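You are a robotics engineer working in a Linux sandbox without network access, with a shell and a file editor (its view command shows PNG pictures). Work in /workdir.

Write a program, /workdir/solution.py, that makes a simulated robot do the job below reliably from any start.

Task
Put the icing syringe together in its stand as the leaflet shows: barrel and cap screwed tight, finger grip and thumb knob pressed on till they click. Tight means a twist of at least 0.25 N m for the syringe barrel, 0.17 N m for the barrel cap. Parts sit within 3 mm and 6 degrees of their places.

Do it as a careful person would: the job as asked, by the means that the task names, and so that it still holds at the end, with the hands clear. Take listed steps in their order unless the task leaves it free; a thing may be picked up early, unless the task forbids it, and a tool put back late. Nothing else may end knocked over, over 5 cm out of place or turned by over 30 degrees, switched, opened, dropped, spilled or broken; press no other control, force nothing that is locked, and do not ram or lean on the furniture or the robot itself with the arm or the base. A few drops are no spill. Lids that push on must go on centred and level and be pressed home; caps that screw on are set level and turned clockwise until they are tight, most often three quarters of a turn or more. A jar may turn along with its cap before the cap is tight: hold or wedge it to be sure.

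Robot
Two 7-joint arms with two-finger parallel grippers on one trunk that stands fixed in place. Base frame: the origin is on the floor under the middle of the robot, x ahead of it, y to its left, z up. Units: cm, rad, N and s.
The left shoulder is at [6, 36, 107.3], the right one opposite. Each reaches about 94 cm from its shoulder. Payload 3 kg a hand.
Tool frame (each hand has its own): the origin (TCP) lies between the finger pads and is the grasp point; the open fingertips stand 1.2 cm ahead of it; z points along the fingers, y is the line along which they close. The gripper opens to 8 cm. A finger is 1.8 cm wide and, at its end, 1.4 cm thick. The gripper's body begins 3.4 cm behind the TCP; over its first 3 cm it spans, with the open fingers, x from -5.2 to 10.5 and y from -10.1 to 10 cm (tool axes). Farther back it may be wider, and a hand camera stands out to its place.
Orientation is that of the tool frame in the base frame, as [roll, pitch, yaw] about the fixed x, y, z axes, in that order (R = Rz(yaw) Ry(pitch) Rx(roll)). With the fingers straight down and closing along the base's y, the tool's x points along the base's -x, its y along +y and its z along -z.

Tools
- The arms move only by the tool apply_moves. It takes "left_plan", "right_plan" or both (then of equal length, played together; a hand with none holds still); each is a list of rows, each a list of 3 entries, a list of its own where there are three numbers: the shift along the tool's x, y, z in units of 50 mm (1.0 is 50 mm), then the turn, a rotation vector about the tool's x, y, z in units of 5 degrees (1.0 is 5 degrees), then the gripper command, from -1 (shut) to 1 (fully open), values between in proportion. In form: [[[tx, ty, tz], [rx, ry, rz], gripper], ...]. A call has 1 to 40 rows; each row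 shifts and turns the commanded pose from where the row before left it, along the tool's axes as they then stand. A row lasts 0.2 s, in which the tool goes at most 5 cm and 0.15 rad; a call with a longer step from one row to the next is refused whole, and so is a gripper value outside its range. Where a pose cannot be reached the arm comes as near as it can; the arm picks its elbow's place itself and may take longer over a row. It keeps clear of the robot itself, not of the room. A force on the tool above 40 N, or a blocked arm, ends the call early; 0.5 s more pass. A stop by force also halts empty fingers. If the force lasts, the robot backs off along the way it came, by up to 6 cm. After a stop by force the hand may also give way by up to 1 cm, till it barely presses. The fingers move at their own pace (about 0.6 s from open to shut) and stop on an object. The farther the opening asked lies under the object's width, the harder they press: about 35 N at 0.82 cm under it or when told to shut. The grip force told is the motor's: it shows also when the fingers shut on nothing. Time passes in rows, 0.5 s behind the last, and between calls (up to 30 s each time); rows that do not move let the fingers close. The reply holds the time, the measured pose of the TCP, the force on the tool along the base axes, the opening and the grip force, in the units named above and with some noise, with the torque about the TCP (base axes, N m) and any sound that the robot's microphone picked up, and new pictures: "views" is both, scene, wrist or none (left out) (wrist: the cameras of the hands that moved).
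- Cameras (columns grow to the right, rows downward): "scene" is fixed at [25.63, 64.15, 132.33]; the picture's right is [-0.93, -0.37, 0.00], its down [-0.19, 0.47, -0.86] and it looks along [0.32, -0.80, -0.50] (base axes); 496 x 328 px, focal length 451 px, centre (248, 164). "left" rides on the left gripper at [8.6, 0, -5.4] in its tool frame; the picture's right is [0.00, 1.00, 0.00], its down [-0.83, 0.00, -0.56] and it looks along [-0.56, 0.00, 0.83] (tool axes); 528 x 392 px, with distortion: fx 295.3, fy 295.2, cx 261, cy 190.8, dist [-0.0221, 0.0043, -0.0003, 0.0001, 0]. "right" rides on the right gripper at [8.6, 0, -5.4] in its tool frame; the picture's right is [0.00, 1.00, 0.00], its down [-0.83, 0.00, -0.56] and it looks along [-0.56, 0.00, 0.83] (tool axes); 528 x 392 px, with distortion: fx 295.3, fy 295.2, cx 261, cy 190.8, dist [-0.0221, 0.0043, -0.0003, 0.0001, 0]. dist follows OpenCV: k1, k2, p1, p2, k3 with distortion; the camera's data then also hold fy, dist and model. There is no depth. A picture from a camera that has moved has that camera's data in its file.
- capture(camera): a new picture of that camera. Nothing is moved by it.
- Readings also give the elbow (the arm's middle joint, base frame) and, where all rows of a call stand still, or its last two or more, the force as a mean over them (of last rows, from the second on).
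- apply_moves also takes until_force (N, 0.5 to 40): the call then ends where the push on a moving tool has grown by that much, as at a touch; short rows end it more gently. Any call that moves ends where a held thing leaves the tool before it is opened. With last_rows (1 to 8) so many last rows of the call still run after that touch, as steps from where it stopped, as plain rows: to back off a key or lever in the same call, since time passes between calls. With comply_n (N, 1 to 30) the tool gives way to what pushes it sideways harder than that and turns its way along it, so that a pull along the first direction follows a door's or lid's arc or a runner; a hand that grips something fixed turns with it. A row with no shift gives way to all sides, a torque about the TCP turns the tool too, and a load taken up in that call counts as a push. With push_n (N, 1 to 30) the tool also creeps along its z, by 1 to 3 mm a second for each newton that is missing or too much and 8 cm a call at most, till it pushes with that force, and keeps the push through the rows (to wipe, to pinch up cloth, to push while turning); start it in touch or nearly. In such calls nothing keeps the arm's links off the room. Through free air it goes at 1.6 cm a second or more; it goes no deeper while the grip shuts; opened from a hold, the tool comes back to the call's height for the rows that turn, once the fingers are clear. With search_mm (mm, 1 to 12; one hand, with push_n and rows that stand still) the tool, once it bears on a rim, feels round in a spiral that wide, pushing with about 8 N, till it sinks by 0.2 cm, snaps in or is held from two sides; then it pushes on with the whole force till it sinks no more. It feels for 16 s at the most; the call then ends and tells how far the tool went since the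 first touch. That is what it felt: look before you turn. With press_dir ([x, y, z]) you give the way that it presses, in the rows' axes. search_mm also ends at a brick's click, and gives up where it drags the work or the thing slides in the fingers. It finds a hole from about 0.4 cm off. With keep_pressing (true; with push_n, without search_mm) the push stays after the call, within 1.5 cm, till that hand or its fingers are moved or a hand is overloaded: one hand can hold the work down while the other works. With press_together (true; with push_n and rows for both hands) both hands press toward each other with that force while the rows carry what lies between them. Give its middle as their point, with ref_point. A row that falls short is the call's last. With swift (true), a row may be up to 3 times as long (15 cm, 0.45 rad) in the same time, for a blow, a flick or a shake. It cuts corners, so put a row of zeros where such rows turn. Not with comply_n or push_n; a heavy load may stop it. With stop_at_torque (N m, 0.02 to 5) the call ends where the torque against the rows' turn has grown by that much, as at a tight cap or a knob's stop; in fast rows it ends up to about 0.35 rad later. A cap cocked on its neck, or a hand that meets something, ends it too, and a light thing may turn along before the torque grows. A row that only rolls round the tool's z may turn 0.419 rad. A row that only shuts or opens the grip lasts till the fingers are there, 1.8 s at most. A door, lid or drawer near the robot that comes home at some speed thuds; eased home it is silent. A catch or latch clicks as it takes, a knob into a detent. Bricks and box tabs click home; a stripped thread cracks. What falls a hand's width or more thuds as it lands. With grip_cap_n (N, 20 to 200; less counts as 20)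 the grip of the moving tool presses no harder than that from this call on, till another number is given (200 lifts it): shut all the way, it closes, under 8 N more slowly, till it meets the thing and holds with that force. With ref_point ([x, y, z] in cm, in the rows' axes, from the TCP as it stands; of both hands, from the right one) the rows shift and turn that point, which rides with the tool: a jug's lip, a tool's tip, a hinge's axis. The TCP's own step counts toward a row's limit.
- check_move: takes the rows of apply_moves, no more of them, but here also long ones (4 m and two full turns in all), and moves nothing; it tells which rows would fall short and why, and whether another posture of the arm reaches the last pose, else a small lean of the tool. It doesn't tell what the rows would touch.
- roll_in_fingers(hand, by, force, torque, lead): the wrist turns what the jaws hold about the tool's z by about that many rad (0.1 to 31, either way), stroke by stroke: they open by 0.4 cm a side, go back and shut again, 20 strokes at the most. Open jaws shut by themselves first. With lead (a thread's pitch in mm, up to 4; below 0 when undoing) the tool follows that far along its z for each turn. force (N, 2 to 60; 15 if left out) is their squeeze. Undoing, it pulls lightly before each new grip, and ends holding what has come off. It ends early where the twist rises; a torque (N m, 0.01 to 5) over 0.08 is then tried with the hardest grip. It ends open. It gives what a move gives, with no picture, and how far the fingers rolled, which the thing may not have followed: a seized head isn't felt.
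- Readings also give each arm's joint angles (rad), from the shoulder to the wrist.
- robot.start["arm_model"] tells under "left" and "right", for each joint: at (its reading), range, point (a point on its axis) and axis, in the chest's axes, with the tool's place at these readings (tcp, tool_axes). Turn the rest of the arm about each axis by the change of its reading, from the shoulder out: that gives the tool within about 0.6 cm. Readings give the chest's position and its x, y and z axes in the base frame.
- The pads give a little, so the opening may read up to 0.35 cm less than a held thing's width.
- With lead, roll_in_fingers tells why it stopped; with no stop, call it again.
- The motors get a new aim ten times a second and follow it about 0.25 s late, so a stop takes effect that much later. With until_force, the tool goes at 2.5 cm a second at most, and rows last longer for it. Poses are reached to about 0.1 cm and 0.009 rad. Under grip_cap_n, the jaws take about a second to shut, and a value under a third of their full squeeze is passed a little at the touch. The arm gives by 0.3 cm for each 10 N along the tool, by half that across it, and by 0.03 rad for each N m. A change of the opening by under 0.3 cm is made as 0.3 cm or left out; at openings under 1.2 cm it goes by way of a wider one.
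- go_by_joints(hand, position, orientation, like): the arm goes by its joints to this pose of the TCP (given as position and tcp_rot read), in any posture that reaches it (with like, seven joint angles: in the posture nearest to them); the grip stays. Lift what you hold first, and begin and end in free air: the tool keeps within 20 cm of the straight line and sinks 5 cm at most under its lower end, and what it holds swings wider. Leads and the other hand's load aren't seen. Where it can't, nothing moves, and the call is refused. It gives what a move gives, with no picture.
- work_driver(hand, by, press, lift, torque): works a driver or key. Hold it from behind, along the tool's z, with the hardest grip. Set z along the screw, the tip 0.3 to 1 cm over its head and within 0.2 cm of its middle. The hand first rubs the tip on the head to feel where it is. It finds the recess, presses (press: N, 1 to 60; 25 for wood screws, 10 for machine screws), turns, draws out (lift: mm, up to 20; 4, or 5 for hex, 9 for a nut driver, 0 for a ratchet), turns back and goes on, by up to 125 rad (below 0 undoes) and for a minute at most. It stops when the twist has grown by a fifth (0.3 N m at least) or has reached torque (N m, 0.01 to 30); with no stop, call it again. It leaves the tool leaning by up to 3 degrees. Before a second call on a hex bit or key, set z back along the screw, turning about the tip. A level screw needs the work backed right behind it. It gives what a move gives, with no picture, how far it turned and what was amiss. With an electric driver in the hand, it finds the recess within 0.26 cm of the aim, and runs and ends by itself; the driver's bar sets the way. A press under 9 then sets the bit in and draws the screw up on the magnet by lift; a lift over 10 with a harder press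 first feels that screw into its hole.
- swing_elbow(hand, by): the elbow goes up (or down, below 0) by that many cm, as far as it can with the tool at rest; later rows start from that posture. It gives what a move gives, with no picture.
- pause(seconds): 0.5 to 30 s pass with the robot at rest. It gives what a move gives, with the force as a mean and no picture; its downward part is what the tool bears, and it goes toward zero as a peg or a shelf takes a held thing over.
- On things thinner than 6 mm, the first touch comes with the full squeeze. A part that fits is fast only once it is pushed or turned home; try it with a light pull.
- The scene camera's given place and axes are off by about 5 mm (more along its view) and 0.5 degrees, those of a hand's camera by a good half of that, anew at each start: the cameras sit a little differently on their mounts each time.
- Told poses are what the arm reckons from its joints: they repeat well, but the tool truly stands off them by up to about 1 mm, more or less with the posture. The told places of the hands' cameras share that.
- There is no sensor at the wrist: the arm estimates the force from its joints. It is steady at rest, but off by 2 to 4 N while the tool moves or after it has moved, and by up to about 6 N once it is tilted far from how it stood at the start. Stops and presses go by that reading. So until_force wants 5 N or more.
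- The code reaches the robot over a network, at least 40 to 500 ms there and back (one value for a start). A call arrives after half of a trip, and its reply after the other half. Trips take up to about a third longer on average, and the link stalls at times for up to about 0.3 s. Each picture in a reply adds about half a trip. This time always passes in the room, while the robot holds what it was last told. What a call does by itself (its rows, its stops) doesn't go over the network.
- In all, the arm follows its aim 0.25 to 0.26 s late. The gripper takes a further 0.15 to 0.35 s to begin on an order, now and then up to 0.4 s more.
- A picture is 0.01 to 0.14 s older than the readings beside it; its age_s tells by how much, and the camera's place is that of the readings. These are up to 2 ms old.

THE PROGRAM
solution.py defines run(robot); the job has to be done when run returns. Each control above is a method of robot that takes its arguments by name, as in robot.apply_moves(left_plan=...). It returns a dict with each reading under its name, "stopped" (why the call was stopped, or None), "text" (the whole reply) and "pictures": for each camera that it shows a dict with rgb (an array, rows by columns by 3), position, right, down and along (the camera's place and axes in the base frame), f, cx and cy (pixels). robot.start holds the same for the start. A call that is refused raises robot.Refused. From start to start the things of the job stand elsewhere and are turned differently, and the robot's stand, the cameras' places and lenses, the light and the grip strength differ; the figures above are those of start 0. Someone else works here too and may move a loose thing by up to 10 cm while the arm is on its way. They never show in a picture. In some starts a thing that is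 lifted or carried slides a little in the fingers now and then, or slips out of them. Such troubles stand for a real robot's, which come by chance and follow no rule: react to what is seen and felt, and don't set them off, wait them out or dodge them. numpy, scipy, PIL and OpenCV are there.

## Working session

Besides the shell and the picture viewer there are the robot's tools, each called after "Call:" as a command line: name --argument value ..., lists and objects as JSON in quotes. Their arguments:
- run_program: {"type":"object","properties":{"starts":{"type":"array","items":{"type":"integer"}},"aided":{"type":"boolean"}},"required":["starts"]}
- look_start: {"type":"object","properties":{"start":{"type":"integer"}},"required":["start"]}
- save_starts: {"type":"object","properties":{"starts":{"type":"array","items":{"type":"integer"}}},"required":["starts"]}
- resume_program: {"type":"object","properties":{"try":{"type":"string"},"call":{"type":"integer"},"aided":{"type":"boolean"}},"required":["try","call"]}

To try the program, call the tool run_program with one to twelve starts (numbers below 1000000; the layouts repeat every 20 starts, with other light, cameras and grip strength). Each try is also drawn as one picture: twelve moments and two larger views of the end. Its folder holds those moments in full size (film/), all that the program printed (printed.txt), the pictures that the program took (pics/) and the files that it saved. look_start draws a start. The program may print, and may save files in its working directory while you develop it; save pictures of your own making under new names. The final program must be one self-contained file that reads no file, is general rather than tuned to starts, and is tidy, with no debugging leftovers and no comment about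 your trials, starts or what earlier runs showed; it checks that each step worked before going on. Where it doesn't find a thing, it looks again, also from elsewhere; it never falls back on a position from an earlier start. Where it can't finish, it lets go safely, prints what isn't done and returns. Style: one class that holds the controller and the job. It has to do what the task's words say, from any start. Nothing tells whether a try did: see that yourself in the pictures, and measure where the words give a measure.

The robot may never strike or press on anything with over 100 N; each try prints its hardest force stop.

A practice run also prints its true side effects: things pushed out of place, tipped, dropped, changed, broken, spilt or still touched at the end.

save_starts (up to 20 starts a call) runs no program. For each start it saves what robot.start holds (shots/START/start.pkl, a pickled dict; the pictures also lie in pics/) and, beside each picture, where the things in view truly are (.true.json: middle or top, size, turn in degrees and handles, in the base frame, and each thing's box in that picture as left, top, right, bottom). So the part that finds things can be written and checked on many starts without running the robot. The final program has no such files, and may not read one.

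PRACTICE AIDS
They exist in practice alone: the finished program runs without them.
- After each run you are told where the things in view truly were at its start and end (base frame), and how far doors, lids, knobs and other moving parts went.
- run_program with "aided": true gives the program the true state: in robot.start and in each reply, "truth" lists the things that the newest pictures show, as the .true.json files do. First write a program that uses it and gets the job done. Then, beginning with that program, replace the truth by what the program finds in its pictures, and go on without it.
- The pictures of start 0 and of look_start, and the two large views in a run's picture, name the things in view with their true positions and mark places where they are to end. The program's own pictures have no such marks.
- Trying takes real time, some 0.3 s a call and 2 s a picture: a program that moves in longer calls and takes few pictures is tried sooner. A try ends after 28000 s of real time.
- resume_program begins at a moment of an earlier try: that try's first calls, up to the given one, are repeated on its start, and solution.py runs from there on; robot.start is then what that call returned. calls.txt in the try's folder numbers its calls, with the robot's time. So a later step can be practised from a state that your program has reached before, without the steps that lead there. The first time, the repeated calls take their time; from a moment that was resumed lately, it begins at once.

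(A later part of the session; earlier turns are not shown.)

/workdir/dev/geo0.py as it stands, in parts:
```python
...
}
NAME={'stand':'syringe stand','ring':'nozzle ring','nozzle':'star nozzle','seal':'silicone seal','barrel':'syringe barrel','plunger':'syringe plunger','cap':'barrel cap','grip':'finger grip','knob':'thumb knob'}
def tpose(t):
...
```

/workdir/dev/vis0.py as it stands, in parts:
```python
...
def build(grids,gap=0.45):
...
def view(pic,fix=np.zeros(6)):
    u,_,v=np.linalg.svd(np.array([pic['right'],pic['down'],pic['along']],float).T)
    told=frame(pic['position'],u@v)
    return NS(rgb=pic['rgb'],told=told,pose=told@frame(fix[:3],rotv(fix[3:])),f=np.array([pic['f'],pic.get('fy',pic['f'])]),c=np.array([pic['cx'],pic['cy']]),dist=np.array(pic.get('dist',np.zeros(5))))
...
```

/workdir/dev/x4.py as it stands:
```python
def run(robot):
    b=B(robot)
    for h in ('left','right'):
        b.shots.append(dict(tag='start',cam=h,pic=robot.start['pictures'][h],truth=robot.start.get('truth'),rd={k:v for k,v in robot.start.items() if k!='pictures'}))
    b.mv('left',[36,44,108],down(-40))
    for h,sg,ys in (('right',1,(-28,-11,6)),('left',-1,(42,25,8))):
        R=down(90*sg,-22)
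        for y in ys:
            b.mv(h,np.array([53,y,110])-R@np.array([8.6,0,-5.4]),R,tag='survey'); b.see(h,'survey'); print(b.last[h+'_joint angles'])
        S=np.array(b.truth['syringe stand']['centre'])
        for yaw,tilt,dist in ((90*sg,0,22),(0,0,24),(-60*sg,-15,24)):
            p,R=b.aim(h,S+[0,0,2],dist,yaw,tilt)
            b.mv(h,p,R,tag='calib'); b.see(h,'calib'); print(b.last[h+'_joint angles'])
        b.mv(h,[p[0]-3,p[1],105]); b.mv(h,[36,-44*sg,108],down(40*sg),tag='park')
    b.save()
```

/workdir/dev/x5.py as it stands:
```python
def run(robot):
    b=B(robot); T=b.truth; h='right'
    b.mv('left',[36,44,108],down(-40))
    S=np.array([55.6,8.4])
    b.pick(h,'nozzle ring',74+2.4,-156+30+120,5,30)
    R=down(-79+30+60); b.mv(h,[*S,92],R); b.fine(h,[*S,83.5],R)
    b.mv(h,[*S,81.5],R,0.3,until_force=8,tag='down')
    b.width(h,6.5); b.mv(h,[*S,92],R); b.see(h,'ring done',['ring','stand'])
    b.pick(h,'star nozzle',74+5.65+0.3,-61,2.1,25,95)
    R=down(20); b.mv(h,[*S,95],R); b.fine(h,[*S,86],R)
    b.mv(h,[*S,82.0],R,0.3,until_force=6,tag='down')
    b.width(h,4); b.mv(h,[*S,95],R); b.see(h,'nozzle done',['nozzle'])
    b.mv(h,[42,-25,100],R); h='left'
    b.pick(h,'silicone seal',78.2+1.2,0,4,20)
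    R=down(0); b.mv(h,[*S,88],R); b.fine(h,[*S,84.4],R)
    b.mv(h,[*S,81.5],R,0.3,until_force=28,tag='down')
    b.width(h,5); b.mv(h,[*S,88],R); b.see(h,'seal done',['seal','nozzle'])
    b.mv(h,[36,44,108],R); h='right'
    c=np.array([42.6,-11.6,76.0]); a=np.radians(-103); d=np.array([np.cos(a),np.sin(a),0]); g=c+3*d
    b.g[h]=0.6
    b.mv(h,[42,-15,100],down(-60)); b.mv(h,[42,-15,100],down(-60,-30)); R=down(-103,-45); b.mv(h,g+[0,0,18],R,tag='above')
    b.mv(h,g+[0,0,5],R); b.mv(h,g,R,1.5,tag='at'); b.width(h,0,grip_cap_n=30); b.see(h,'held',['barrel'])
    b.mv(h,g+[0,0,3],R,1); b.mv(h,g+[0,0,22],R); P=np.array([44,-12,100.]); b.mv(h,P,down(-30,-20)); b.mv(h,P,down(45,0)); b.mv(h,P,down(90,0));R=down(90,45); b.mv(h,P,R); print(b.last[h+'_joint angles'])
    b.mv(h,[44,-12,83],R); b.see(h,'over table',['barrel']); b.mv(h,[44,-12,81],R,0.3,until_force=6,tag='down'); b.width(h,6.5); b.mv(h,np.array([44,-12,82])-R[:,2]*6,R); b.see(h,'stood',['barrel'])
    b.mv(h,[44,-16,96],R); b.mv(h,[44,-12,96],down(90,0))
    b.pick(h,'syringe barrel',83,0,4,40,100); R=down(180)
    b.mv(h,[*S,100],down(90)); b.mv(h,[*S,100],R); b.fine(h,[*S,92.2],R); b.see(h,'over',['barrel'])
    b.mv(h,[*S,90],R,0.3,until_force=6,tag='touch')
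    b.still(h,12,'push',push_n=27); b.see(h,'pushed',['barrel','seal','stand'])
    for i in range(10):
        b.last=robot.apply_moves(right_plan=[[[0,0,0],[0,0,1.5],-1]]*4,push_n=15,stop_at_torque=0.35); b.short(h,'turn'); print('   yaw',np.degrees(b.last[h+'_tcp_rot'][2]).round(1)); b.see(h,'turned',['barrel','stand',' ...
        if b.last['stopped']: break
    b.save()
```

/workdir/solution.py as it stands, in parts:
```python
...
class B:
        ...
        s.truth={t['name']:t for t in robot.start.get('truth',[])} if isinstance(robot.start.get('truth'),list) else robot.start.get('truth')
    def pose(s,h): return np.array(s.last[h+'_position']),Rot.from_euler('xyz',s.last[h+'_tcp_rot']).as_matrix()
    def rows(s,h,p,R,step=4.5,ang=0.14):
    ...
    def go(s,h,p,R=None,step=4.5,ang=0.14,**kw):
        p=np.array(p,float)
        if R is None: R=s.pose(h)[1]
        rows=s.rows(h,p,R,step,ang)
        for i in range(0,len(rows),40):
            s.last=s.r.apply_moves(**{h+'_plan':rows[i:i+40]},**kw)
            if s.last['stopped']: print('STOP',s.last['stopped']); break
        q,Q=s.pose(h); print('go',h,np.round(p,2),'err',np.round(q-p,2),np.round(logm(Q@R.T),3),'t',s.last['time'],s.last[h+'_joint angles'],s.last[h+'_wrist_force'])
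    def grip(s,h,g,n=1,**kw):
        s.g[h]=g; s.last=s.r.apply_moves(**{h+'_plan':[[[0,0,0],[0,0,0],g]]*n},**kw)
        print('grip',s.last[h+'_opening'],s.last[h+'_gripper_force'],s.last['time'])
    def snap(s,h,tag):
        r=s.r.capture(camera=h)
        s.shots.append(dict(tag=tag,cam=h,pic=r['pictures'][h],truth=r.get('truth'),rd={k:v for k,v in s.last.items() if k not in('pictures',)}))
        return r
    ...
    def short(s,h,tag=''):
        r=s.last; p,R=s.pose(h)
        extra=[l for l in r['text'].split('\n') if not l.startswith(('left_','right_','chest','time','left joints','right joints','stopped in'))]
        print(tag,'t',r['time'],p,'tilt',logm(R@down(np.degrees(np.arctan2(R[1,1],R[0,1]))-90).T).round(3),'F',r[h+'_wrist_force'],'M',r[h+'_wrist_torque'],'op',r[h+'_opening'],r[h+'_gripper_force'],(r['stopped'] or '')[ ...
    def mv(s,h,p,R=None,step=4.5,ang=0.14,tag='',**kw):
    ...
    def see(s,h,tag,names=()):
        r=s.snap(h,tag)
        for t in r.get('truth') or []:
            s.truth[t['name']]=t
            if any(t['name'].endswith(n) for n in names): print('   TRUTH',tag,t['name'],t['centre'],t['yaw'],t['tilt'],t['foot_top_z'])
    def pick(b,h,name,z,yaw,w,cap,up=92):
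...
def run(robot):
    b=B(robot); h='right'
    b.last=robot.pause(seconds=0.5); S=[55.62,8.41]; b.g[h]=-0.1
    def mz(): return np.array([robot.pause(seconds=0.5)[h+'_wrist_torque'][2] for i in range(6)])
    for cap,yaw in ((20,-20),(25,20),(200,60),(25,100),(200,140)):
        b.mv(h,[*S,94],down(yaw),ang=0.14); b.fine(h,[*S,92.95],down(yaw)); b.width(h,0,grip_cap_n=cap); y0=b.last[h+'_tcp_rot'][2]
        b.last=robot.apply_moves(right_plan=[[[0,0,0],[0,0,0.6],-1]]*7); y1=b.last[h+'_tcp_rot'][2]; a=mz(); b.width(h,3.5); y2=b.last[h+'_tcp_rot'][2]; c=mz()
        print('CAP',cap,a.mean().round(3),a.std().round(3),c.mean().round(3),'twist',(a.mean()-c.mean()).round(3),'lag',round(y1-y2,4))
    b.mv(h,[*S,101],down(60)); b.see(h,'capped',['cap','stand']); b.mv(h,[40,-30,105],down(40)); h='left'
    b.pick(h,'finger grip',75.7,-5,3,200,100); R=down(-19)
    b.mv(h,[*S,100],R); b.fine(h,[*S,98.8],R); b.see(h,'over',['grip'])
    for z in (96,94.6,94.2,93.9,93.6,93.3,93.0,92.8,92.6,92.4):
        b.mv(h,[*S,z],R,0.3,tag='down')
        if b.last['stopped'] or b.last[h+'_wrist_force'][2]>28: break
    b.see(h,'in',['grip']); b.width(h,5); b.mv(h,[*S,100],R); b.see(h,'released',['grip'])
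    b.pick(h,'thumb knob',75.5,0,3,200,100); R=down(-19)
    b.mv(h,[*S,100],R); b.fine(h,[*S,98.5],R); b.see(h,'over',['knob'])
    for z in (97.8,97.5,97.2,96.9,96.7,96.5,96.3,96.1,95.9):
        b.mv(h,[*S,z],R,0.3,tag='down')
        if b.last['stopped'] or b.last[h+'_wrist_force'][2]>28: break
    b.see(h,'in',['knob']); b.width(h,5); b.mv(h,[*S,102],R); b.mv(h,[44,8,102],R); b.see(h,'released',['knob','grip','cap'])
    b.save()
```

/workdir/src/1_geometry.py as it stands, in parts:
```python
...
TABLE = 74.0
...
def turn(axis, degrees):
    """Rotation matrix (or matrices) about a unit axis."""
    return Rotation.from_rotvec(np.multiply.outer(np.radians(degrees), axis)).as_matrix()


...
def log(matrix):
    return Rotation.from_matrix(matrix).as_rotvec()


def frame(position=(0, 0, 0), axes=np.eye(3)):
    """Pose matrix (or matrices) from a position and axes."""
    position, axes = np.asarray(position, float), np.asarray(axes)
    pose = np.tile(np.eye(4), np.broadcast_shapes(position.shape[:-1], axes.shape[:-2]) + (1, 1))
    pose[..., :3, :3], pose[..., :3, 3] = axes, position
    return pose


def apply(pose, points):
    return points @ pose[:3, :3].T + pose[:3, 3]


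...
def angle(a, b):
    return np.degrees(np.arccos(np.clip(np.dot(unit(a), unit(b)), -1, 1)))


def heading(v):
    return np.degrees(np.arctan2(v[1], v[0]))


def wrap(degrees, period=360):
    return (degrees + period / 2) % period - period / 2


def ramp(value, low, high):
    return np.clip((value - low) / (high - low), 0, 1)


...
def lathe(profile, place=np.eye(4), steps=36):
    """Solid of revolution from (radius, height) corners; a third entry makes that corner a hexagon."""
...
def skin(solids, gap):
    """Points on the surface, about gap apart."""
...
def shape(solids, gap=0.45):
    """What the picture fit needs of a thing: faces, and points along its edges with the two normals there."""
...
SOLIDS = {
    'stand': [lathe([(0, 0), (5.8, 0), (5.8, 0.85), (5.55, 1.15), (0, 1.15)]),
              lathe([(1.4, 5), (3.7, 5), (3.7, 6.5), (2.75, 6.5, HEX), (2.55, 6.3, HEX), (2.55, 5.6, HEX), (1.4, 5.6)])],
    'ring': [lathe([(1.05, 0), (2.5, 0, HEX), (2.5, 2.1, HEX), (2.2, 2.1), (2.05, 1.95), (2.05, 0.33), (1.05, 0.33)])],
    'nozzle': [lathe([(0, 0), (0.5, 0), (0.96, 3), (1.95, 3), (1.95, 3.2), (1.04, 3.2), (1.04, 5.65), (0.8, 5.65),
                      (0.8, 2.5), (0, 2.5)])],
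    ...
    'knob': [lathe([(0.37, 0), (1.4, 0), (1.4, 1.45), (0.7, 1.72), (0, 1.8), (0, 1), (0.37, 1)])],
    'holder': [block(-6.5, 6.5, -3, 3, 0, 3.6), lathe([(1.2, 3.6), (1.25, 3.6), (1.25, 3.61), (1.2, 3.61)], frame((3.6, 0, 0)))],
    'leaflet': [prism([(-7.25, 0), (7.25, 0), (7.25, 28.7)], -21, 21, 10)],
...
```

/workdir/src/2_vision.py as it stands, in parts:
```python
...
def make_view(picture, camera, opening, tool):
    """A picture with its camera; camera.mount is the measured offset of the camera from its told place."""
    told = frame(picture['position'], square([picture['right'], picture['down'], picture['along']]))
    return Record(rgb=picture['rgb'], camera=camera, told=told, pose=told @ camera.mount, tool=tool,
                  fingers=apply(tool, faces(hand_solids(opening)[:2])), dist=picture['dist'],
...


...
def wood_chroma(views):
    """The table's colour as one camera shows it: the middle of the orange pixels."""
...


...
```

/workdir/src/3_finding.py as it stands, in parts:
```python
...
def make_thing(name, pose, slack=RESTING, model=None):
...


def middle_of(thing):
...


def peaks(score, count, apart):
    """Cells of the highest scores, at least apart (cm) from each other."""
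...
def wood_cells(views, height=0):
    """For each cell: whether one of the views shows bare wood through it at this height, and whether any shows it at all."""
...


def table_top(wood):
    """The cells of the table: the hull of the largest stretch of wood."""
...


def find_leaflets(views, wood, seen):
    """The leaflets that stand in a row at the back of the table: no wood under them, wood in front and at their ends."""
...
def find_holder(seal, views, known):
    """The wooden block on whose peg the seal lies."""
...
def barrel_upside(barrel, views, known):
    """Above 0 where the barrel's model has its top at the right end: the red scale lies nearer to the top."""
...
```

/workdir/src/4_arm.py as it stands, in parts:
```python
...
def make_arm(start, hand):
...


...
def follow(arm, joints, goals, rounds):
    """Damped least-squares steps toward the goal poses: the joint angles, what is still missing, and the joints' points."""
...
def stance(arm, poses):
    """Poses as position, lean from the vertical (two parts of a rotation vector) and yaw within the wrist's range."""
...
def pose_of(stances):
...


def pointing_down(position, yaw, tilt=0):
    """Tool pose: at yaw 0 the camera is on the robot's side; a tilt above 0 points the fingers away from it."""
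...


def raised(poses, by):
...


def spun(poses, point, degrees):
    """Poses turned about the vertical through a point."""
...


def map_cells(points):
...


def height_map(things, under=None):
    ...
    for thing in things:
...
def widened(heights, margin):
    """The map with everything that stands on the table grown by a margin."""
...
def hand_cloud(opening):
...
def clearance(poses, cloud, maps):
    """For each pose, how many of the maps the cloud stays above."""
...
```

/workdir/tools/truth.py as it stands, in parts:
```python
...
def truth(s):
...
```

```bash
cd /workdir && cat > src/5_job.py <<'E'


# ---------------------------------------------------------------- the job

def part(seat, mouth, holds, squeeze, slant=0, touch=6, short=0.35):
    """seat, mouth: heights of its bottom over the table when it is home, and when it can first meet the rest.
    holds: (height of the gripped spot, how far the TCP stays behind it, width); the first is the one to put it in with,
    at up to slant degrees off its axis. It goes down till the force touch, and may then be short of its seat by short."""
    return Record(seat=seat, mouth=mouth, holds=holds, squeeze=squeeze, slant=slant, touch=touch, short=short)


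PARTS = {  # in the leaflet's order
    'ring': part(5.6, 6.5, [(1.65, 0.75, 5.0), (1.05, 0.6, 5.0)], 30, slant=30, touch=8),
    'nozzle': part(3.0, 6.0, [(5.2, 0.75, 2.08), (4.6, 0.5, 2.08)], 25, slant=75, short=1.4),
    'seal': part(7.6, 8.7, [(0.4, 1.0, 4.0)], 20, touch=24, short=0.5),
    'barrel': part(6.87, 8.7, [(8.5, 0.5, 3.94), (7.0, 0.4, 3.94)], 32, short=1.9),
    'plunger': part(8.7, 16.9, [(11.4, 0.3, 1.0), (7.0, 0.5, 1.0), (4.5, 0.4, 1.0)], 25),
    'cap': part(15.7, 22.2, [(2.45, 0.85, 2.0), (0.8, 0.6, 5.0)], 200, short=1.1),
    'grip': part(17.3, 22.2, [(0.85, 0.85, 3.0)], 200, short=0.7),
    'knob': part(21.2, 22.2, [(1.0, 0.5, 2.8)], 200, short=0.6),
}
THREAD = 900  # degrees from where a thread takes to where it is home
FINGER_GAP = 1.2
SURE, FAIR = 0.48, 0.33  # shares of a model's edges that a picture bears out


class SyringeJob:
    """One hand works at a time while the other is parked. A step that fails raises RuntimeError and is tried again."""

    def __init__(self, robot):
        self.robot, self.now = robot, robot.start
        self.arms = {hand: make_arm(robot.start, hand) for hand in SIDE}
        self.cameras = {hand: Record(mount=np.eye(4), wood=None) for hand in SIDE}
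        self.openings, self.hand = dict.fromkeys(SIDE, 8.0), 'right'
        self.things, self.leaflets, self.table, self.backdrop = {}, [], None, height_map(())
        self.load, self.seated, self.turned = None, {}, {'barrel': 0, 'cap': 0}
        self.failures, self.chance = 0, np.random.default_rng(0)

    # ------------------------------------------------------------ moving

    def reading(self, name):
        return np.array(self.now[f'{self.hand}_{name}'])

    def tool(self, hand=None):
        hand = hand or self.hand
        return frame(self.now[hand + '_position'], Rotation.from_euler('xyz', self.now[hand + '_tcp_rot']).as_matrix())

    def rows(self, poses):
        steps = np.linalg.inv([self.tool(), *poses[:-1]]) @ poses
        grip = self.openings[self.hand] / 4 - 1
        return [[(s[:3, 3] / 5).tolist(), (np.degrees(log(s[:3, :3])) / 5).tolist(), grip] for s in steps]

    def rolls(self, degrees, count):
        return [[[0, 0, 0], [0, 0, float(degrees) / count / 5], self.openings[self.hand] / 4 - 1]] * count

    def send(self, rows, **options):
        self.now = self.robot.apply_moves(**{self.hand + '_plan': rows}, **options)
        if self.load and self.reading('opening') < 0.85 * self.load.width - 0.35:
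            self.things.pop(self.load.name, None)
            name, self.load = self.load.name, None
            raise RuntimeError(f'the {name} slipped out of the fingers')

    def line(self, start, goal, step):
        """Poses after start up to goal, a row apart."""
        a, b = stance(self.arms[self.hand], np.array([start, goal]))
        change = b - a
        count = max(np.linalg.norm(change[:3]) / step, (np.linalg.norm(change[3:5]) + abs(change[5])) / 0.135)
        return pose_of(np.linspace(a, b, int(count) + 2)[1:])

    def move(self, poses):
        for first in range(0, len(poses), 40):
            chunk = poses[first:first + 40]
            self.send(self.rows(chunk))
            miss = np.linalg.inv(chunk[-1]) @ self.tool()
            if self.now['stopped'] or np.linalg.norm(miss[:3, 3]) > 0.5 or np.linalg.norm(log(miss[:3, :3])) > 0.03:
                raise RuntimeError('the arm did not get where it was sent')

    def rise(self, by):
        """Straight up, slowly at first."""
        clear = raised(self.tool(), 1.5)
        self.move(np.concatenate([self.line(self.tool(), clear, 0.8), self.line(clear, raised(clear, by - 1.5), 3)]))

    def settle(self, goal):
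        """Goes to a pose closely; a last short step downward takes the joints out of their dead band."""
        for _ in range(3):
            self.move(np.concatenate([self.line(self.tool(), raised(goal, 0.3), 2.5), [goal]]))
            if np.linalg.norm((self.tool() - goal)[:2, 3]) < 0.06:
                return

    def descend(self, goal, force):
        """Goes down gently, till the goal or till it bears with this force."""
        poses = self.line(self.tool(), goal, 0.4)
        for first in range(0, len(poses), 40):
            self.send(self.rows(poses[first:first + 40]), until_force=force)
            if self.now['stopped']:
                return

    def set_opening(self, opening):
        self.openings[self.hand] = min(opening, 8.0)
        self.send(self.rolls(0, 1))

    def close_on(self, width, squeeze):
        self.openings[self.hand] = 0
        self.send(self.rolls(0, 1), grip_cap_n=squeeze)
        if abs(self.reading('opening') - width + 0.1) > 0.4:
            self.set_opening(width + FINGER_GAP)
            raise RuntimeError('the fingers did not close on the part')

    def release(self):
        width, self.load = self.load.width, None
        self.set_opening(width + FINGER_GAP)

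    def maps(self, without=()):
        heights = height_map([t for name, t in self.things.items() if name not in without], self.backdrop)
        return [widened(heights, margin) for margin in MARGINS]

    def cloud(self):
        if not self.load:
            return hand_cloud(self.openings[self.hand])
        return np.concatenate([hand_cloud(self.load.width), apply(self.load.hold, SHAPES[self.load.name].skin[::2])]).astype(np.float32)

    def rate(self, hand, poses, cloud, maps):
        """What each pose costs in room, joint margins and way to go; infinite where it cannot be taken."""
        cost = np.array([np.inf, 3, 1.2, 0.4, 0])[clearance(poses, cloud, maps)]
        free, arm = np.flatnonzero(cost < np.inf), self.arms[hand]
        if len(free):
            start, goals = stance(arm, self.tool(hand)), stance(arm, poses[free])
            joints = np.tile(self.now[hand + '_joint angles'], (len(free), 1))
            for share in np.arange(1, 9) / 8:
                joints, missing, points = follow(arm, joints, pose_of(start + share * (goals - start)), 2 if share < 1 else 10)
            margin = np.minimum(joints - arm.limits[:, 0], arm.limits[:, 1] - joints - (0, 0, 0, 0.1, 0, 0, 0)).min(1)
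            forearm = np.linspace(points[:, 4], points[:, 3], 6)
            free_arm = (forearm[..., 2] - 7 > cv2.dilate(maps[0], np.ones((45, 45)))[map_cells(forearm)]).all(0)
            cost[free] += np.where((missing < 0.003) & (margin > 0.1) & free_arm, 6 * ramp(-margin, -0.5, 0) ** 2, np.inf)
            cost[free] += 0.2 * abs(goals[:, 5] - start[5]) + 0.05 * np.maximum(0, -arm.side * goals[:, 1] - 10)
        return cost + self.failures * self.chance.random(len(poses))

    def travel(self, goal):
        """Goes to a pose by the lowest way that is clear: straight, over the top, or round by the table's front."""
        start, cloud, maps = self.tool(), self.cloud(), self.maps()
        ends = clearance(np.array([start, goal]), cloud, maps)
        a, b = stance(self.arms[self.hand], np.array([start, goal]))
        ways = [(None, None)] + [(height, front) for front in (None, 42) for height in np.arange(max(a[2], b[2]), 116, 2.5)]
        for height, front in ways:
            corners = np.array([a, b] if front is None else [a, a, b, b])
            if height:
                corners[:, 2] = height
            if front:
                corners[1:3, 0] = np.minimum(corners[1:3, 0], front)
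            corners = pose_of(corners)
            crossing = np.concatenate([self.line(p, q, 1.2) for p, q in zip(corners, corners[1:])])
            if clearance(crossing, cloud, maps).min() < (4 if height else max(3, ends.min())):
                continue
            corners = [start, *corners, goal]
            poses = np.concatenate([self.line(p, q, 3.5 if self.load else 4.3) for p, q in zip(corners, corners[1:])
                                    if abs(p - q).max() > 1e-4] or [[goal]])
            sparse = poses[::-1][::len(poses) // 40 + 1][::-1]
            if 'fall short' not in self.robot.check_move(**{self.hand + '_plan': self.rows(sparse)})['text']:
                return self.move(poses)
        raise RuntimeError('there is no clear way for the arm')

    def park(self):
        side = SIDE[self.hand]
        self.travel(pointing_down((36, 44 * side, 108), -40 * side))

    def use(self, hand):
        if hand != self.hand:
            self.park()
            self.hand = hand

    # ------------------------------------------------------------ looking

    def look(self):
        picture = self.robot.capture(camera=self.hand)['pictures'][self.hand]
        return make_view(picture, self.cameras[self.hand], float(self.reading('opening')), self.tool())

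    def look_twice(self, pose, point):
        """Two views of a point under the hand: one from turned aside, and one from over this pose."""
        cloud, maps = self.cloud(), self.maps()
        lifts = np.array([0, 3, 6, 10])
        above = np.array([raised(pose, lift) for lift in lifts])
        last = above[np.argmin(self.rate(self.hand, above, cloud, maps) + 0.1 * lifts)]
        choices = np.array(list(product((80, -80, 55, -55, 30, -30), lifts)))
        aside = np.array([raised(spun(pose, point, spin), lift) for spin, lift in choices])
        cost = self.rate(self.hand, aside, cloud, maps) + 40 / abs(choices[:, 0]) + 0.1 * choices[:, 1]
        views = []
        for goal in [aside[cost.argmin()], last] if cost.min() < np.inf else [last]:
            self.travel(goal)
            views.append(self.look())
        return views

    def look_round(self, point, distance, count):
        """Views of a point from well different sides."""
        yaws, tilts = np.array(list(product(range(0, 360, 20), (-10, -25)))).T
        poses = pointing_down((0, 0, 0), yaws, tilts)
        poses[:, :3, 3] = point - poses[:, :3, :3] @ (np.array([8.6, 0, -5.4]) + distance * np.array([-0.56, 0, 0.83]))
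        cost, chosen, views = self.rate(self.hand, poses, self.cloud(), self.maps()), [], []
        while len(chosen) < count and cost.min() < np.inf:
            chosen.append(cost.argmin())
            cost[abs(wrap(yaws - yaws[chosen[-1]])) < 70] = np.inf
        now, then = (stance(self.arms[self.hand], p)[..., 5] for p in (self.tool(), poses[chosen]))
        for i in np.argsort(then)[::1 if not chosen or now < then.mean() else -1]:
            self.travel(poses[chosen[i]])
            views.append(self.look())
        return views

    def sweep(self):
        """Views of the whole table from above, with both hands."""
        views = []
        for hand in sorted(SIDE, key=lambda hand: hand != self.hand):
            self.use(hand)
            self.openings[hand] = 8.0
            for y in (50, 34, 18, 2) if hand == 'left' else (-36, -20, -4, 12):
                self.travel(pointing_down((53, y, 110), -90 * SIDE[hand], -22) @ frame((-8.6, 0, 5.4)))
                views.append(self.look())
        return views

    def others(self, name):
        known = [thing for other, thing in self.things.items() if other != name and (name, other) != ('seal', 'holder')]
        if self.load:
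            known.append(make_thing(self.load.name, self.tool() @ self.load.hold))
        return self.leaflets + known

    def search(self, name, views, least=FAIR):
        """Looks for a thing in these views and notes its place; tells whether it is there."""
        grounds = (PEG_HEIGHT, 0) if name == 'seal' else (0,)
        thing = search(name, views, self.others(name), self.table, grounds=grounds,
                       model=self.stack_shape() if name == 'stand' else None)
        if thing is None or thing.match < least or thing.score < 0.6 * FAIR:
            return False
        self.things[name] = thing
        self.complete(name, views)
        return True

    def complete(self, name, views):
        """What the outline alone does not tell: the barrel's top end, and how the seal's holder lies."""
        thing, holder = self.things[name], self.things.get('holder')
        if name == 'barrel' and barrel_upside(thing, views, self.others(name)) < -1:
            thing.pose = thing.pose @ frame((0, 0, 10), turn(X, 180))
        if name == 'seal' and thing.pose[2, 3] > TABLE + PEG_HEIGHT - 0.3:
            if not holder or np.linalg.norm((apply(holder.pose, -HOLDER_PEG * X) - thing.pose[:3, 3])[:2]) > 1:
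                self.things['holder'] = find_holder(thing, views, self.others('holder'))

    def find(self, name):
        """Looks for a thing whose place is not known: round the hand, then over the whole table."""
        self.things.pop(name, None)
        if self.load:
            self.lay_aside()
        self.openings[self.hand] = 8.0
        ahead = self.tool()[:3, 3] * (1, 1, 0) + TABLE * Z
        for views in (lambda: self.look_round(ahead, 32, 2), self.sweep):
            views = views()
            self.review(views)
            if name in self.things or self.search(name, views):
                return
        raise RuntimeError(f'the {name} is not to be seen')

    def review(self, views, but=None):
        """Checks the things that these views show well, and looks anew for those that are no longer in their places."""
        gone = []
        for name, thing in self.things.items():
            if name not in ('holder', but):
                trial = make_thing(name, thing.pose, thing.slack, thing.shape)
                fit([trial], views, self.others(name), (3, 1.5))
                if trial.shown > 0.7 and trial.match < 0.8 * FAIR:
                    gone.append(name)
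        for name in gone:
            self.search(name, views, SURE)

    def track(self, name, views):
        """Measures a thing in close views; tells whether it was where it had been thought to be."""
        thing = self.things[name]
        before = thing.pose
        fit([thing], views, self.others(name), (7, 4.5, 3, 2, 1.5, 1, 0.8))
        if thing.match < SURE and not self.search(name, views, max(thing.match + 0.03, FAIR)) and thing.match < FAIR:
            self.find(name)
            return False
        self.complete(name, views)
        self.review(views, but=name)
        change = np.linalg.inv(before) @ self.things[name].pose
        return np.linalg.norm(apply(change, thing.shape.middle) - thing.shape.middle) < 0.8 and np.linalg.norm(log(change[:3, :3])) < 0.3

    def check_hold(self, view):
        """Measures how the load sits in the fingers, for it may have slid or swung."""
        load, best = self.load, None
        for slide, swing in product((0, 0.5, 1.0, 1.6), (0, 12, -12)):
            pose = frame((0, 0, -slide)) @ view.tool @ frame(axes=turn(Y, swing)) @ load.hold
            trial = make_thing(load.name, pose, (0.2, 0.02, 0.2, 0.3, 3, 0.3))
            fit([trial], [view], (), (7, 4.5, 3, 2, 1.5, 1), axes=view.tool[:3, :3])
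            if best is None or trial.match > best.match + 0.03:
                best = trial
            if best.match > SURE:
                break
        if best.match > FAIR:
            load.hold = np.linalg.inv(view.tool) @ best.pose

    def survey(self):
        """Finds the table, the leaflets and the parts, and measures how the cameras sit on the hands."""
        self.hand = 'right'
        self.use('left')
        views = self.sweep()
        for camera in self.cameras.values():
            camera.wood = wood_chroma([v for v in views if v.camera is camera])
        self.map_room(views)
        if not self.search('stand', views, 0.2):
            self.find('stand')
        for name in ('ring', 'cap', 'knob'):
            self.search(name, views, 0.2)
        close = []
        for hand in ('right', 'left'):
            self.use(hand)
            round_ = self.look_round(self.things['stand'].pose[:3, 3] + 4 * Z, 23, 3)
            self.search('stand', round_[-1:], 0.3)
            close += round_
        for _ in range(2):
            fit(list(self.things.values()), views + close, self.leaflets, (5, 4, 3, 2, 1.5, 1, 0.8), list(self.cameras.values()))
        self.things = {'stand': self.things['stand']}
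        for name in ('ring', 'cap', 'knob', 'barrel', 'plunger', 'grip', 'nozzle', 'seal'):
            self.search(name, views)
        self.map_room(views)

    def map_room(self, views):
        """The table's top, and a height map of what is not part of the job: leaflets, wall and clutter."""
        wood, seen = wood_cells(views)
        self.table, self.leaflets = table_top(wood), find_leaflets(views, wood, seen)
        heights = widened(height_map(self.leaflets), 0.75)
        for leaflet in self.leaflets:
            heights[map_cells(leaflet.pose[:3, 3] + 7.25 * X)[0]:] = TABLE + 100
        known = widened(height_map(self.things.values(), heights), 1.5)[map_cells(CELLS)] > TABLE + 1
        clutter = (cv2.erode(self.table.astype(np.uint8), np.ones((5, 5))) > 0) & seen & (wood < 0.4) & ~known
        for height in np.arange(1.5, 12, 1.5):
            cells = map_cells(CELLS[clutter])
            heights[cells] = np.maximum(heights[cells], TABLE + height + 0.5)
            clutter &= wood_cells(views, height)[0] < 0.4
        self.backdrop = np.where(heights > TABLE + 0.1, heights, np.float32(TABLE))

    # ------------------------------------------------------------ taking parts up

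    def grasps(self, name):
        """The ways to pinch a part across its axis from above, cheapest first."""
        thing, spec, period = self.things[name], PARTS[name], LOOKS[name][1]
        maps, own, found = self.maps([name]), [widened(height_map([thing]), 0.15)], []
        spins = np.arange(0, 360, period) + (30 if period == 60 else 0) if period else heading(thing.pose[2]) + np.arange(0, 360, 15)
        slants, spins = np.array(list(product(range(-165, 181, 15), spins))).T
        for kind, (height, behind, width) in enumerate(spec.holds):
            grasps = frame(height * Z, turn(Z, spins) @ turn(Y, slants) @ DOWN) @ frame(-behind * Z)
            poses, cloud = thing.pose @ grasps, hand_cloud(width + FINGER_GAP)
            index = np.flatnonzero((poses[:, 2, 2] < -0.4) & (abs(poses[:, 2, 1]) < 0.55))
            index = index[clearance(poses[index], cloud, own) > 0]
            for hand in SIDE:
                cost = self.rate(hand, poses[index], cloud, maps) + 0.3 * (hand != self.hand) + 6 * abs(poses[index, 2, 1])
                cost += 2 * (1 + poses[index, 2, 2])
                found += [Record(hand=hand, grasp=grasps[i], slant=slants[i], kind=kind, width=width, cost=c, rest=None)
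                          for i, c in zip(index, cost) if c < np.inf]
        return sorted(found, key=lambda grasp: grasp.cost)

    def seat_pose(self, name, spin):
        """Where a part belongs, turned by spin about the stand's axis."""
        stand, spec = self.things['stand'].pose, PARTS[name]
        return frame((*apply(stand, spec.mouth * Z)[:2], TABLE + spec.seat), turn(Z, heading(stand[:3, 0]) + spin))

    def seat_spin(self, name, hand, hold, width):
        """The best turn at which a hand can put in a part held like this, and its cost."""
        spins, spec = np.arange(0, 360, LOOKS[name][1] or 15), PARTS[name]
        if name == 'grip':  # its wings go across two flats, as near as can be to the way the leaflet shows them
            spins = spins + 60 * round((90 - heading(self.things['stand'].pose[:3, 0])) / 60)
        poses = np.array([raised(self.seat_pose(name, spin), 1) for spin in spins]) @ np.linalg.inv(hold)
        cloud, maps = hand_cloud(width + FINGER_GAP), self.maps(['stand', name])
        cost = self.rate(hand, poses, cloud, maps) + self.rate(hand, raised(poses, spec.mouth - spec.seat + 2), cloud, maps)
        cost[clearance(poses, cloud, [widened(height_map([self.things['stand']]), 0.15)]) == 0] = np.inf
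        return spins[cost.argmin()], cost.min() / 2

    def free_spots(self, name, count=6):
        """Places on the table with room round them, near the stand."""
        taken = height_map([t for other, t in self.things.items() if other != name], self.backdrop)[map_cells(CELLS)] > TABLE + 0.2
        room = cv2.distanceTransform((~taken).astype(np.uint8), cv2.DIST_L2, 5) * CELL
        inland = cv2.distanceTransform(self.table.astype(np.uint8), cv2.DIST_L2, 5) * CELL
        stand = self.things['stand'].pose[:2, 3] if 'stand' in self.things else self.tool()[:2, 3]
        score = np.minimum(room, 9) + np.minimum(inland, 7) - 0.1 * np.linalg.norm(CELLS - stand, axis=-1) - 0.3 * ramp(CELLS[..., 0], 55, 75) * 20
        score[(room < 4) | (inland < 4)] = -9
        return [(CELLS[cell], (score.max() - score[cell]) / 3) for cell in peaks(score, count, 6) if score[cell] > -9]

    def rest_pose(self, name, hand, hold, width, tilt, spots):
        """The best pose in which a hand can set down a part held like this, tilted so about the fingers' line, and its cost."""
        axes = turn(Z, np.arange(0, 360, 20))[:, None] @ turn(Y, [tilt, -tilt] if tilt else [0]) @ turn(Z, 90 - heading(hold[1]))
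        axes, model = axes.reshape(-1, 3, 3), SHAPES[name]
        shifts = np.c_[-(axes @ model.middle)[:, :2], TABLE - (model.skin @ axes[0, 2]).min() * np.ones(len(axes))]
        rests = np.concatenate([frame(shifts + (*spot, 0), axes) for spot, _ in spots])
        cost = self.rate(hand, rests @ np.linalg.inv(hold), hand_cloud(width + FINGER_GAP), self.maps([name]))
        cost += np.repeat([extra for _, extra in spots], len(axes))
        for i in np.argsort(cost)[:8]:
            own = widened(height_map([make_thing(name, rests[i])]), 0.15)
            if clearance(rests[[i]] @ np.linalg.inv(hold), hand_cloud(width + FINGER_GAP), [own])[0]:
                return rests[i], cost[i]
        return None, np.inf

    def plan_grasp(self, name):
        """The grasp to take: one to put the part in with, or else one to set it down in a better pose."""
        spec, kinds = PARTS[name], {}
        for grasp in self.grasps(name):
            kinds.setdefault((grasp.hand, grasp.kind, grasp.slant), grasp)
        best, least = None, np.inf
        for grasp in sorted(kinds.values(), key=lambda grasp: grasp.cost + abs(grasp.slant) / 15):
            cost = grasp.cost + abs(grasp.slant) / 15
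            if grasp.kind == 0 and abs(grasp.slant) <= spec.slant and cost < least:
                cost += self.seat_spin(name, grasp.hand, np.linalg.inv(grasp.grasp), grasp.width)[1]
                best, least = (grasp, cost) if cost < least else (best, least)
        spots = [] if best else self.free_spots(name)
        for tilt in (64, 90) if name == 'nozzle' else (0, 15, 90):
            for grasp in list(kinds.values())[:12] if spots else ():
                if grasp.cost < least:
                    rest, cost = self.rest_pose(name, grasp.hand, np.linalg.inv(grasp.grasp), grasp.width, tilt, spots)
                    if grasp.cost + cost < least:
                        best, least, grasp.rest = grasp, grasp.cost + cost, tilt
            if best:
                return best
        raise RuntimeError(f'there is no way to grasp the {name}')

    def pick(self, name):
        """Takes a part up; returns the grasp."""
        for _ in range(4):
            for needed in ('stand', name):
                if needed not in self.things:
                    self.find(needed)
            plan, thing = self.plan_grasp(name), self.things[name]
            self.use(plan.hand)
            self.openings[self.hand] = plan.width + FINGER_GAP
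            if self.track(name, self.look_twice(raised(thing.pose @ plan.grasp, 8), middle_of(thing))):
                goal = self.things[name].pose @ plan.grasp
                if clearance(goal[None], self.cloud(), self.maps([name]))[0]:
                    break
        else:
            raise RuntimeError(f'the {name} is not where it seemed to be')
        self.settle(raised(goal, 2.5))
        self.descend(goal, 7)
        if np.linalg.norm((self.tool() - goal)[:3, 3]) > 0.3:
            raise RuntimeError(f'the fingers met something on their way to the {name}')
        self.close_on(plan.width, PARTS[name].squeeze)
        hold = np.linalg.inv(plan.grasp)
        hold[[0, 2], 3] -= (np.linalg.inv(goal) @ self.tool())[[0, 2], 3]
        self.load = Record(name=name, width=plan.width, hold=hold)
        del self.things[name]
        self.rise(3)
        return plan

    def set_down(self, tilt):
        """Sets the load down on a free spot of the table."""
        load = self.load
        rest, cost = self.rest_pose(load.name, self.hand, load.hold, load.width, tilt, self.free_spots(load.name))
        if cost == np.inf:
            raise RuntimeError(f'there is no place to set the {load.name} down')
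        self.travel(raised(rest, 3) @ np.linalg.inv(load.hold))
        self.check_hold(self.look())
        self.settle(raised(rest, 1) @ np.linalg.inv(load.hold))
        self.descend(raised(rest, -0.5) @ np.linalg.inv(load.hold), 5)
        self.release()
        self.things[load.name] = make_thing(load.name, rest, TUMBLED if tilt else RESTING)
        self.rise(6)

    def lay_aside(self):
        self.set_down(64 if self.load.name == 'nozzle' else 0)

    # ------------------------------------------------------------ putting parts in

    def stack_shape(self):
        """The stand with the parts that are in it."""
        return shape(SOLIDS['stand'] + [apply(place, solid) for name, place in self.seated.items() for solid in SOLIDS[name]])

    def note_seated(self, name, spin):
        self.seated[name] = frame(PARTS[name].seat * Z, turn(Z, spin))
        if name == 'barrel':
            self.seated['seal'] = frame(6.3 * Z)
        self.things['stand'].shape = self.stack_shape()

    def rod_tip(self, views):
        """Where the plunger's tip is; its rod may lean a little."""
        rod = make_thing('rod', self.things['stand'].pose @ frame(22.15 * Z), (0.2, 0.2, 0.1, 1, 1, 1))
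        fit([rod], views, (), (6, 4, 2.5, 1.5, 1))
        return rod.pose[:2, 3]

    def insert(self, name):
        """Brings the held part over the stand and lowers it till it bears; returns its turn in the stand."""
        spec, load = PARTS[name], self.load
        for _ in range(3):
            spin, cost = self.seat_spin(name, self.hand, load.hold, load.width)
            if cost == np.inf:
                self.lay_aside()
                raise RuntimeError(f'this hand cannot put the {name} in')
            over = raised(self.seat_pose(name, spin), spec.mouth - spec.seat + (4.2 if name == 'nozzle' else 2.5))
            views = self.look_twice(over @ np.linalg.inv(load.hold), over[:3, 3])
            self.check_hold(views[-1])
            if self.track('stand', views) or not self.load:
                break
        if not self.load:
            raise RuntimeError('the stand was moved')
        seat = self.seat_pose(name, spin)
        if name in ('cap', 'knob'):
            seat[:2, 3] = self.rod_tip(views)
        goal = seat @ np.linalg.inv(load.hold)
        self.settle(raised(goal, spec.mouth - spec.seat + 0.6))
        self.descend(raised(goal, -0.4 - spec.touch / 30), spec.touch)
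        if self.height_over_seat() > spec.short and self.failures:
            self.send(self.rolls(0, 4), push_n=10, search_mm=3, press_dir=(-self.tool()[2, :3]).tolist())
            self.descend(raised(self.tool(), -self.height_over_seat() - 0.5), spec.touch)
        if self.height_over_seat() > spec.short:
            raise RuntimeError(f'the {name} did not go in')
        return spin

    def height_over_seat(self):
        return (self.tool() @ self.load.hold)[2, 3] - TABLE - PARTS[self.load.name].seat

    def press_home(self):
        """Presses the held part on till it clicks; tells whether it did."""
        for force in (28, 34):
            self.descend(raised(self.tool(), -0.5 - force / 30), force)
            if 'snap' in self.now['text']:
                return True
        return False

    def mount(self, name):
        """Fetches a part and puts it in its place."""
        for _ in range(5):
            if self.load:
                break
            rest = self.pick(name).rest
            if rest is not None:
                self.set_down(rest)
        else:
            raise RuntimeError(f'the {name} could not be brought upright')
        spin = self.insert(name)
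        if name == 'barrel':  # it has to press the seal in before its thread takes
            self.send(self.rolls(0, 12), push_n=27)
        if name in ('grip', 'knob'):
            self.clicked = self.press_home()
        self.note_seated(name, spin)
        if name in self.turned:
            self.load = None
        else:
            self.release()
            self.rise(8)
            self.look()

    def twist(self, rows, width, push):
        """Turns what the fingers hold while pressing the stand onto the table, and lets go; returns the twist that it bore."""
        self.send(self.rolls(0, 4) + rows, push_n=push, press_dir=(-self.tool()[2, :3]).tolist())
        loaded = self.steady_twist()
        self.set_opening(width + FINGER_GAP)
        return loaded - self.steady_twist()

    def steady_twist(self):
        self.now = self.robot.pause(seconds=0.5)
        return self.reading('wrist_torque')[2]

    def stroke(self, name, degrees, push):
        """One clockwise stroke of the wrist on a part that stands in its thread; returns the twist at its end."""
        spec, limits = PARTS[name], np.degrees(self.arms[self.hand].limits[6])
        height, behind, width = spec.holds[0]
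        if self.openings[self.hand]:
            wrist = np.degrees(self.reading('joint angles')[6])
            if wrist + degrees > limits[1] - 20:
                back = wrist - max(limits[0] + 25, limits[1] - 20 - max(degrees, 160))
                self.send(self.rolls(-back, int(back / 23) + 1))
            yaw = heading(-self.tool()[:3, 0])
            lift = height + behind + spec.seat + 0.3 * max(0, THREAD - self.turned[name]) / 360
            self.settle(pointing_down((*self.axis, TABLE + lift), yaw))
            self.close_on(width, spec.squeeze)
        degrees = min(degrees, limits[1] - 15 - np.degrees(self.reading('joint angles')[6]))
        twist = self.twist(self.rolls(degrees, int(degrees / (15 if degrees > 45 else 5)) + 1), width, push)
        self.turned[name] += degrees
        self.axis = self.tool()[:2, 3]
        return twist

    def tighten(self, name):
        firm = 0
        if name == 'barrel':
            while firm < 2:
                if self.turned[name] > 2 * THREAD:
                    raise RuntimeError('the barrel does not get tight')
                left = THREAD - 30 - self.turned[name]
                fast = left > 20 and not firm
                firm = firm + 1 if self.stroke(name, min(left, 260) if fast else 15 if firm else 35, 12 if fast else 18) > 0.33 else 0
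        else:
            while self.turned[name] < THREAD + 30:
                self.stroke(name, max(40, min(THREAD + 40 - self.turned[name], 260)), 7)
            self.rise(7)
            self.tighten_cap()
        self.rise(8)
        self.look()

    def tighten_cap(self):
        """The boss slips in the fingers before the cap is tight, so the last bit is done by the rim, with the hand aslant."""
        height, behind, width = PARTS['cap'].holds[1]
        yaws, tilts = np.array(list(product(range(0, 360, 15), (-60, -70, 60, 70)))).T
        self.openings[self.hand] = width + FINGER_GAP
        axis = self.seat_pose('cap', 0)[:3, 3] + height * Z
        self.track('stand', self.look_twice(self.tool(), axis))
        axis = self.seat_pose('cap', 0)[:3, 3] + height * Z
        poses = pointing_down(axis, yaws, tilts) @ frame(-0.3 * Z)
        cloud, maps = self.cloud(), self.maps(['stand'])
        cost = self.rate(self.hand, poses, cloud, maps) + self.rate(self.hand, spun(poses, axis, -20), cloud, maps)
        cost[clearance(poses, cloud, [widened(height_map([self.things['stand']]), 0.3)]) == 0] = np.inf
        if cost.min() == np.inf:
            raise RuntimeError("the cap's rim is out of reach")
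        start, firm = poses[cost.argmin()], 0
        self.travel(raised(start, 8))
        self.settle(raised(start, 2))
        self.descend(start, 7)
        for _ in range(12):
            self.settle(start)
            self.close_on(width, 20)
            orbit = np.array([spun(self.tool(), axis, -degrees) for degrees in range(3, 16, 3)])
            firm = firm + 1 if self.twist(self.rows(orbit), width, 12) > 0.25 else 0
            if firm == 2:
                return
        raise RuntimeError('the cap does not get tight')

    # ------------------------------------------------------------ the whole

    def attempt(self, step, *arguments):
        """Does a step; after a failure it draws back and tries again, a little differently."""
        for self.failures in range(6):
            try:
                return step(*arguments)
            except (RuntimeError, self.robot.Refused) as error:
                trouble = error
                self.draw_back()
        raise RuntimeError(trouble)

    def draw_back(self):
        if not self.load and not self.openings[self.hand]:
            self.set_opening(self.reading('opening') + FINGER_GAP)
        self.rise(5)

    def run(self):
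        self.attempt(self.survey)
        for name in PARTS:
            self.attempt(self.mount, name)
            if name in self.turned:
                self.axis = self.tool()[:2, 3]
                self.attempt(self.tighten, name)
        self.park()


def run(robot):
    SyringeJob(robot).run()
E
python - <<'E'
s=open('/workdir/src/1_geometry.py').read()
s=s.replace("    'holder': [","    'rod': [lathe([(0, -3), (0.5, -3), (0.5, -1), (0.35, -1), (0.35, 0), (0, 0)])],\n    'holder': [")
open('/workdir/src/1_geometry.py','w').write(s)
E
cat > dev/wrap.py <<'E'

# ======== development only: logging ========
import time as _time, pickle as _pickle, traceback as _tb, sys as _sys
_log=open('log.txt','w'); _depth=[0]; _rec=open('replies.pkl','wb')
_NAME={'stand':'syringe stand','ring':'nozzle ring','nozzle':'star nozzle','seal':'silicone seal','barrel':'syringe barrel','plunger':'syringe plunger','cap':'barrel cap','grip':'finger grip','knob':'thumb knob','holder':'nozzle holder'}
def _p(*a): print(' '*_depth[0]+' '.join(str(x) for x in a),file=_log,flush=True)
def _r(v,n=2): return np.round(np.array(v,float),n).tolist()
class _Robot:
    def __init__(s,r): s.r=r; s.start=r.start; s.Refused=r.Refused; s.truth={}; s.n=0; s.pics=0; s.t=0; s.keep(r.start)
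    def keep(s,rep):
        for t in rep.get('truth') or []: s.truth[t['name']]=t
        s.t=rep.get('time',s.t)
        _pickle.dump({k:({c:{a:b for a,b in p.items() if a!='rgb'} for c,p in v.items()} if k=='pictures' else v) for k,v in rep.items()},_rec); _rec.flush()
    def __getattr__(s,name):
        def call(**k):
            s.n+=1
            try: rep=getattr(s.r,name)(**k)
            except s.Refused as e: _p('REFUSED',name,e); _pickle.dump(str(e),_rec); raise
            s.keep(rep)
            if name=='capture': s.pics+=1; _p('#%d picture %d'%(s.n,s.pics))
            elif name=='check_move':
                if 'fall short' in rep['text']: _p('#%d check'%s.n,rep['text'][:200].replace('\n',' '))
            elif name=='apply_moves':
                h='left' if 'left_plan' in k else 'right'; o={a:b for a,b in k.items() if 'plan' not in a and a!='press_dir'}
                heard=[l for l in rep['text'].split('\n') if l.startswith('heard') or 'search' in l.lower()]
                if o or rep['stopped'] or heard: _p('#%d t%.0f'%(s.n,rep['time']),o,rep[h+'_position'],'F',rep[h+'_wrist_force'],'op',rep[h+'_opening'],(rep['stopped'] or '')[:110],heard or '')
            return rep
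        return call
def _desc(job,t):
    o='%s at %s tilt %.1f yaw %.1f m %.2f sh %.2f'%(t.name,_r(middle_of(t)),angle(t.pose[:3,2],Z),heading(t.pose[:3,0]),t.match,t.shown)
    tr=job.robot.truth.get(_NAME.get(t.name))
    if tr: o+=' | true %s t%d y%d'%(tr['centre'],tr['tilt'],tr['yaw'])
    return o
def _wrap(name):
    f=getattr(SyringeJob,name)
    def g(job,*a,**k):
        args=[x for x in a if isinstance(x,(str,int,float))]; t0=_time.process_time()
        loud=name in('survey','mount','pick','insert','set_down','tighten','tighten_cap','find','draw_back','press_home','confirm','hand_over','hunt')
        if loud: _p('>',name,*args,'t%.0f cpu%.0f #%d'%(job.robot.t,t0,job.robot.n),job.hand); _depth[0]+=1
        old=job.load.hold if job.load else None
        try: out=f(job,*a,**k)
        except Exception as e:
            if not getattr(e,'told',0):
                e.told=1; _p('!!',name,repr(e))
                if not isinstance(e,RuntimeError): _p(_tb.format_exc())
            raise
        finally:
            if loud: _depth[0]-=1
        dt='(%.1fs)'%(_time.process_time()-t0)
        if name in('track','search'): _p(name,out,_desc(job,job.things[a[0]]) if a[0] in job.things else a[0],dt)
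        elif name=='plan_grasp': _p('plan',out.hand,'kind',out.kind,'slant',out.slant,'cost %.1f'%out.cost,'rest',out.rest,dt)
        elif name=='check_hold':
            d=job.load.hold@np.linalg.inv(old); m=SHAPES[job.load.name].middle
            _p('hold change',_r(apply(job.load.hold,m)-apply(old,m)),_r(np.degrees(log(d[:3,:3])),1),'m',_r(_last[-3:]),_desc(job,make_thing(job.load.name,job.tool()@job.load.hold)))
        elif name in('twist','rod_tip','height_over_seat','press_home','confirm'): _p(name,_r(out),job.turned if name=='twist' else '')
        elif name=='survey':
            for h,c in job.cameras.items(): _p(h,_r(c.mount[:3,3]),_r(np.degrees(log(c.mount[:3,:3]))))
        elif name=='mount':
            tr=job.robot.truth.get(_NAME[a[0]]); _p('mounted',a[0],tr and (tr['centre'],tr['tilt'],tr['foot_top_z']))
        return out
    setattr(SyringeJob,name,g)
_last=[]; _fit=fit
def fit(things,*a,**k):
    _fit(things,*a,**k); _last.append(things[0].match)
for _n in [n for n in vars(SyringeJob) if n[0]!='_' and callable(getattr(SyringeJob,n))]: _wrap(_n)
_run=run
def run(robot):
    r=_Robot(robot)
    try: _run(r)
    except Exception as e: print('CRASH',repr(e)); _p('CRASH',_tb.format_exc())
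    _p('END t%.0f cpu%.0f pics %d'%(r.t,_time.process_time(),r.pics))
E
cat > tools/build.sh <<'E'
# sh tools/build.sh [dev]
cd /workdir; cat src/[1-9]_*.py > solution.py; if [ "$1" = dev ]; then cat dev/wrap.py $2 >> solution.py; fi; python -c "import ast;ast.parse(open('solution.py').read())"; wc -l solution.py
E
sh tools/build.sh dev; df -h /workdir | tail -1; ls runs/010_start2 runs/010_start2/pics | head -30
```

```text
1293 solution.py
/dev/vda        252G  2.1G   80G   3% /
runs/010_start2:
calls.txt
film
film.png
pics
printed.txt
shots.pkl
solution.py

runs/010_start2/pics:
000_left.json
000_left.png
000_right.json
000_right.png
000_scene.json
000_scene.png
003_right.json
003_right.png
006_right.json
006_right.png
008_right.json
008_right.png
010_right.json
010_right.png
013_right.json
013_right.png
015_right.json
015_right.png
020_left.json
020_left.png
```

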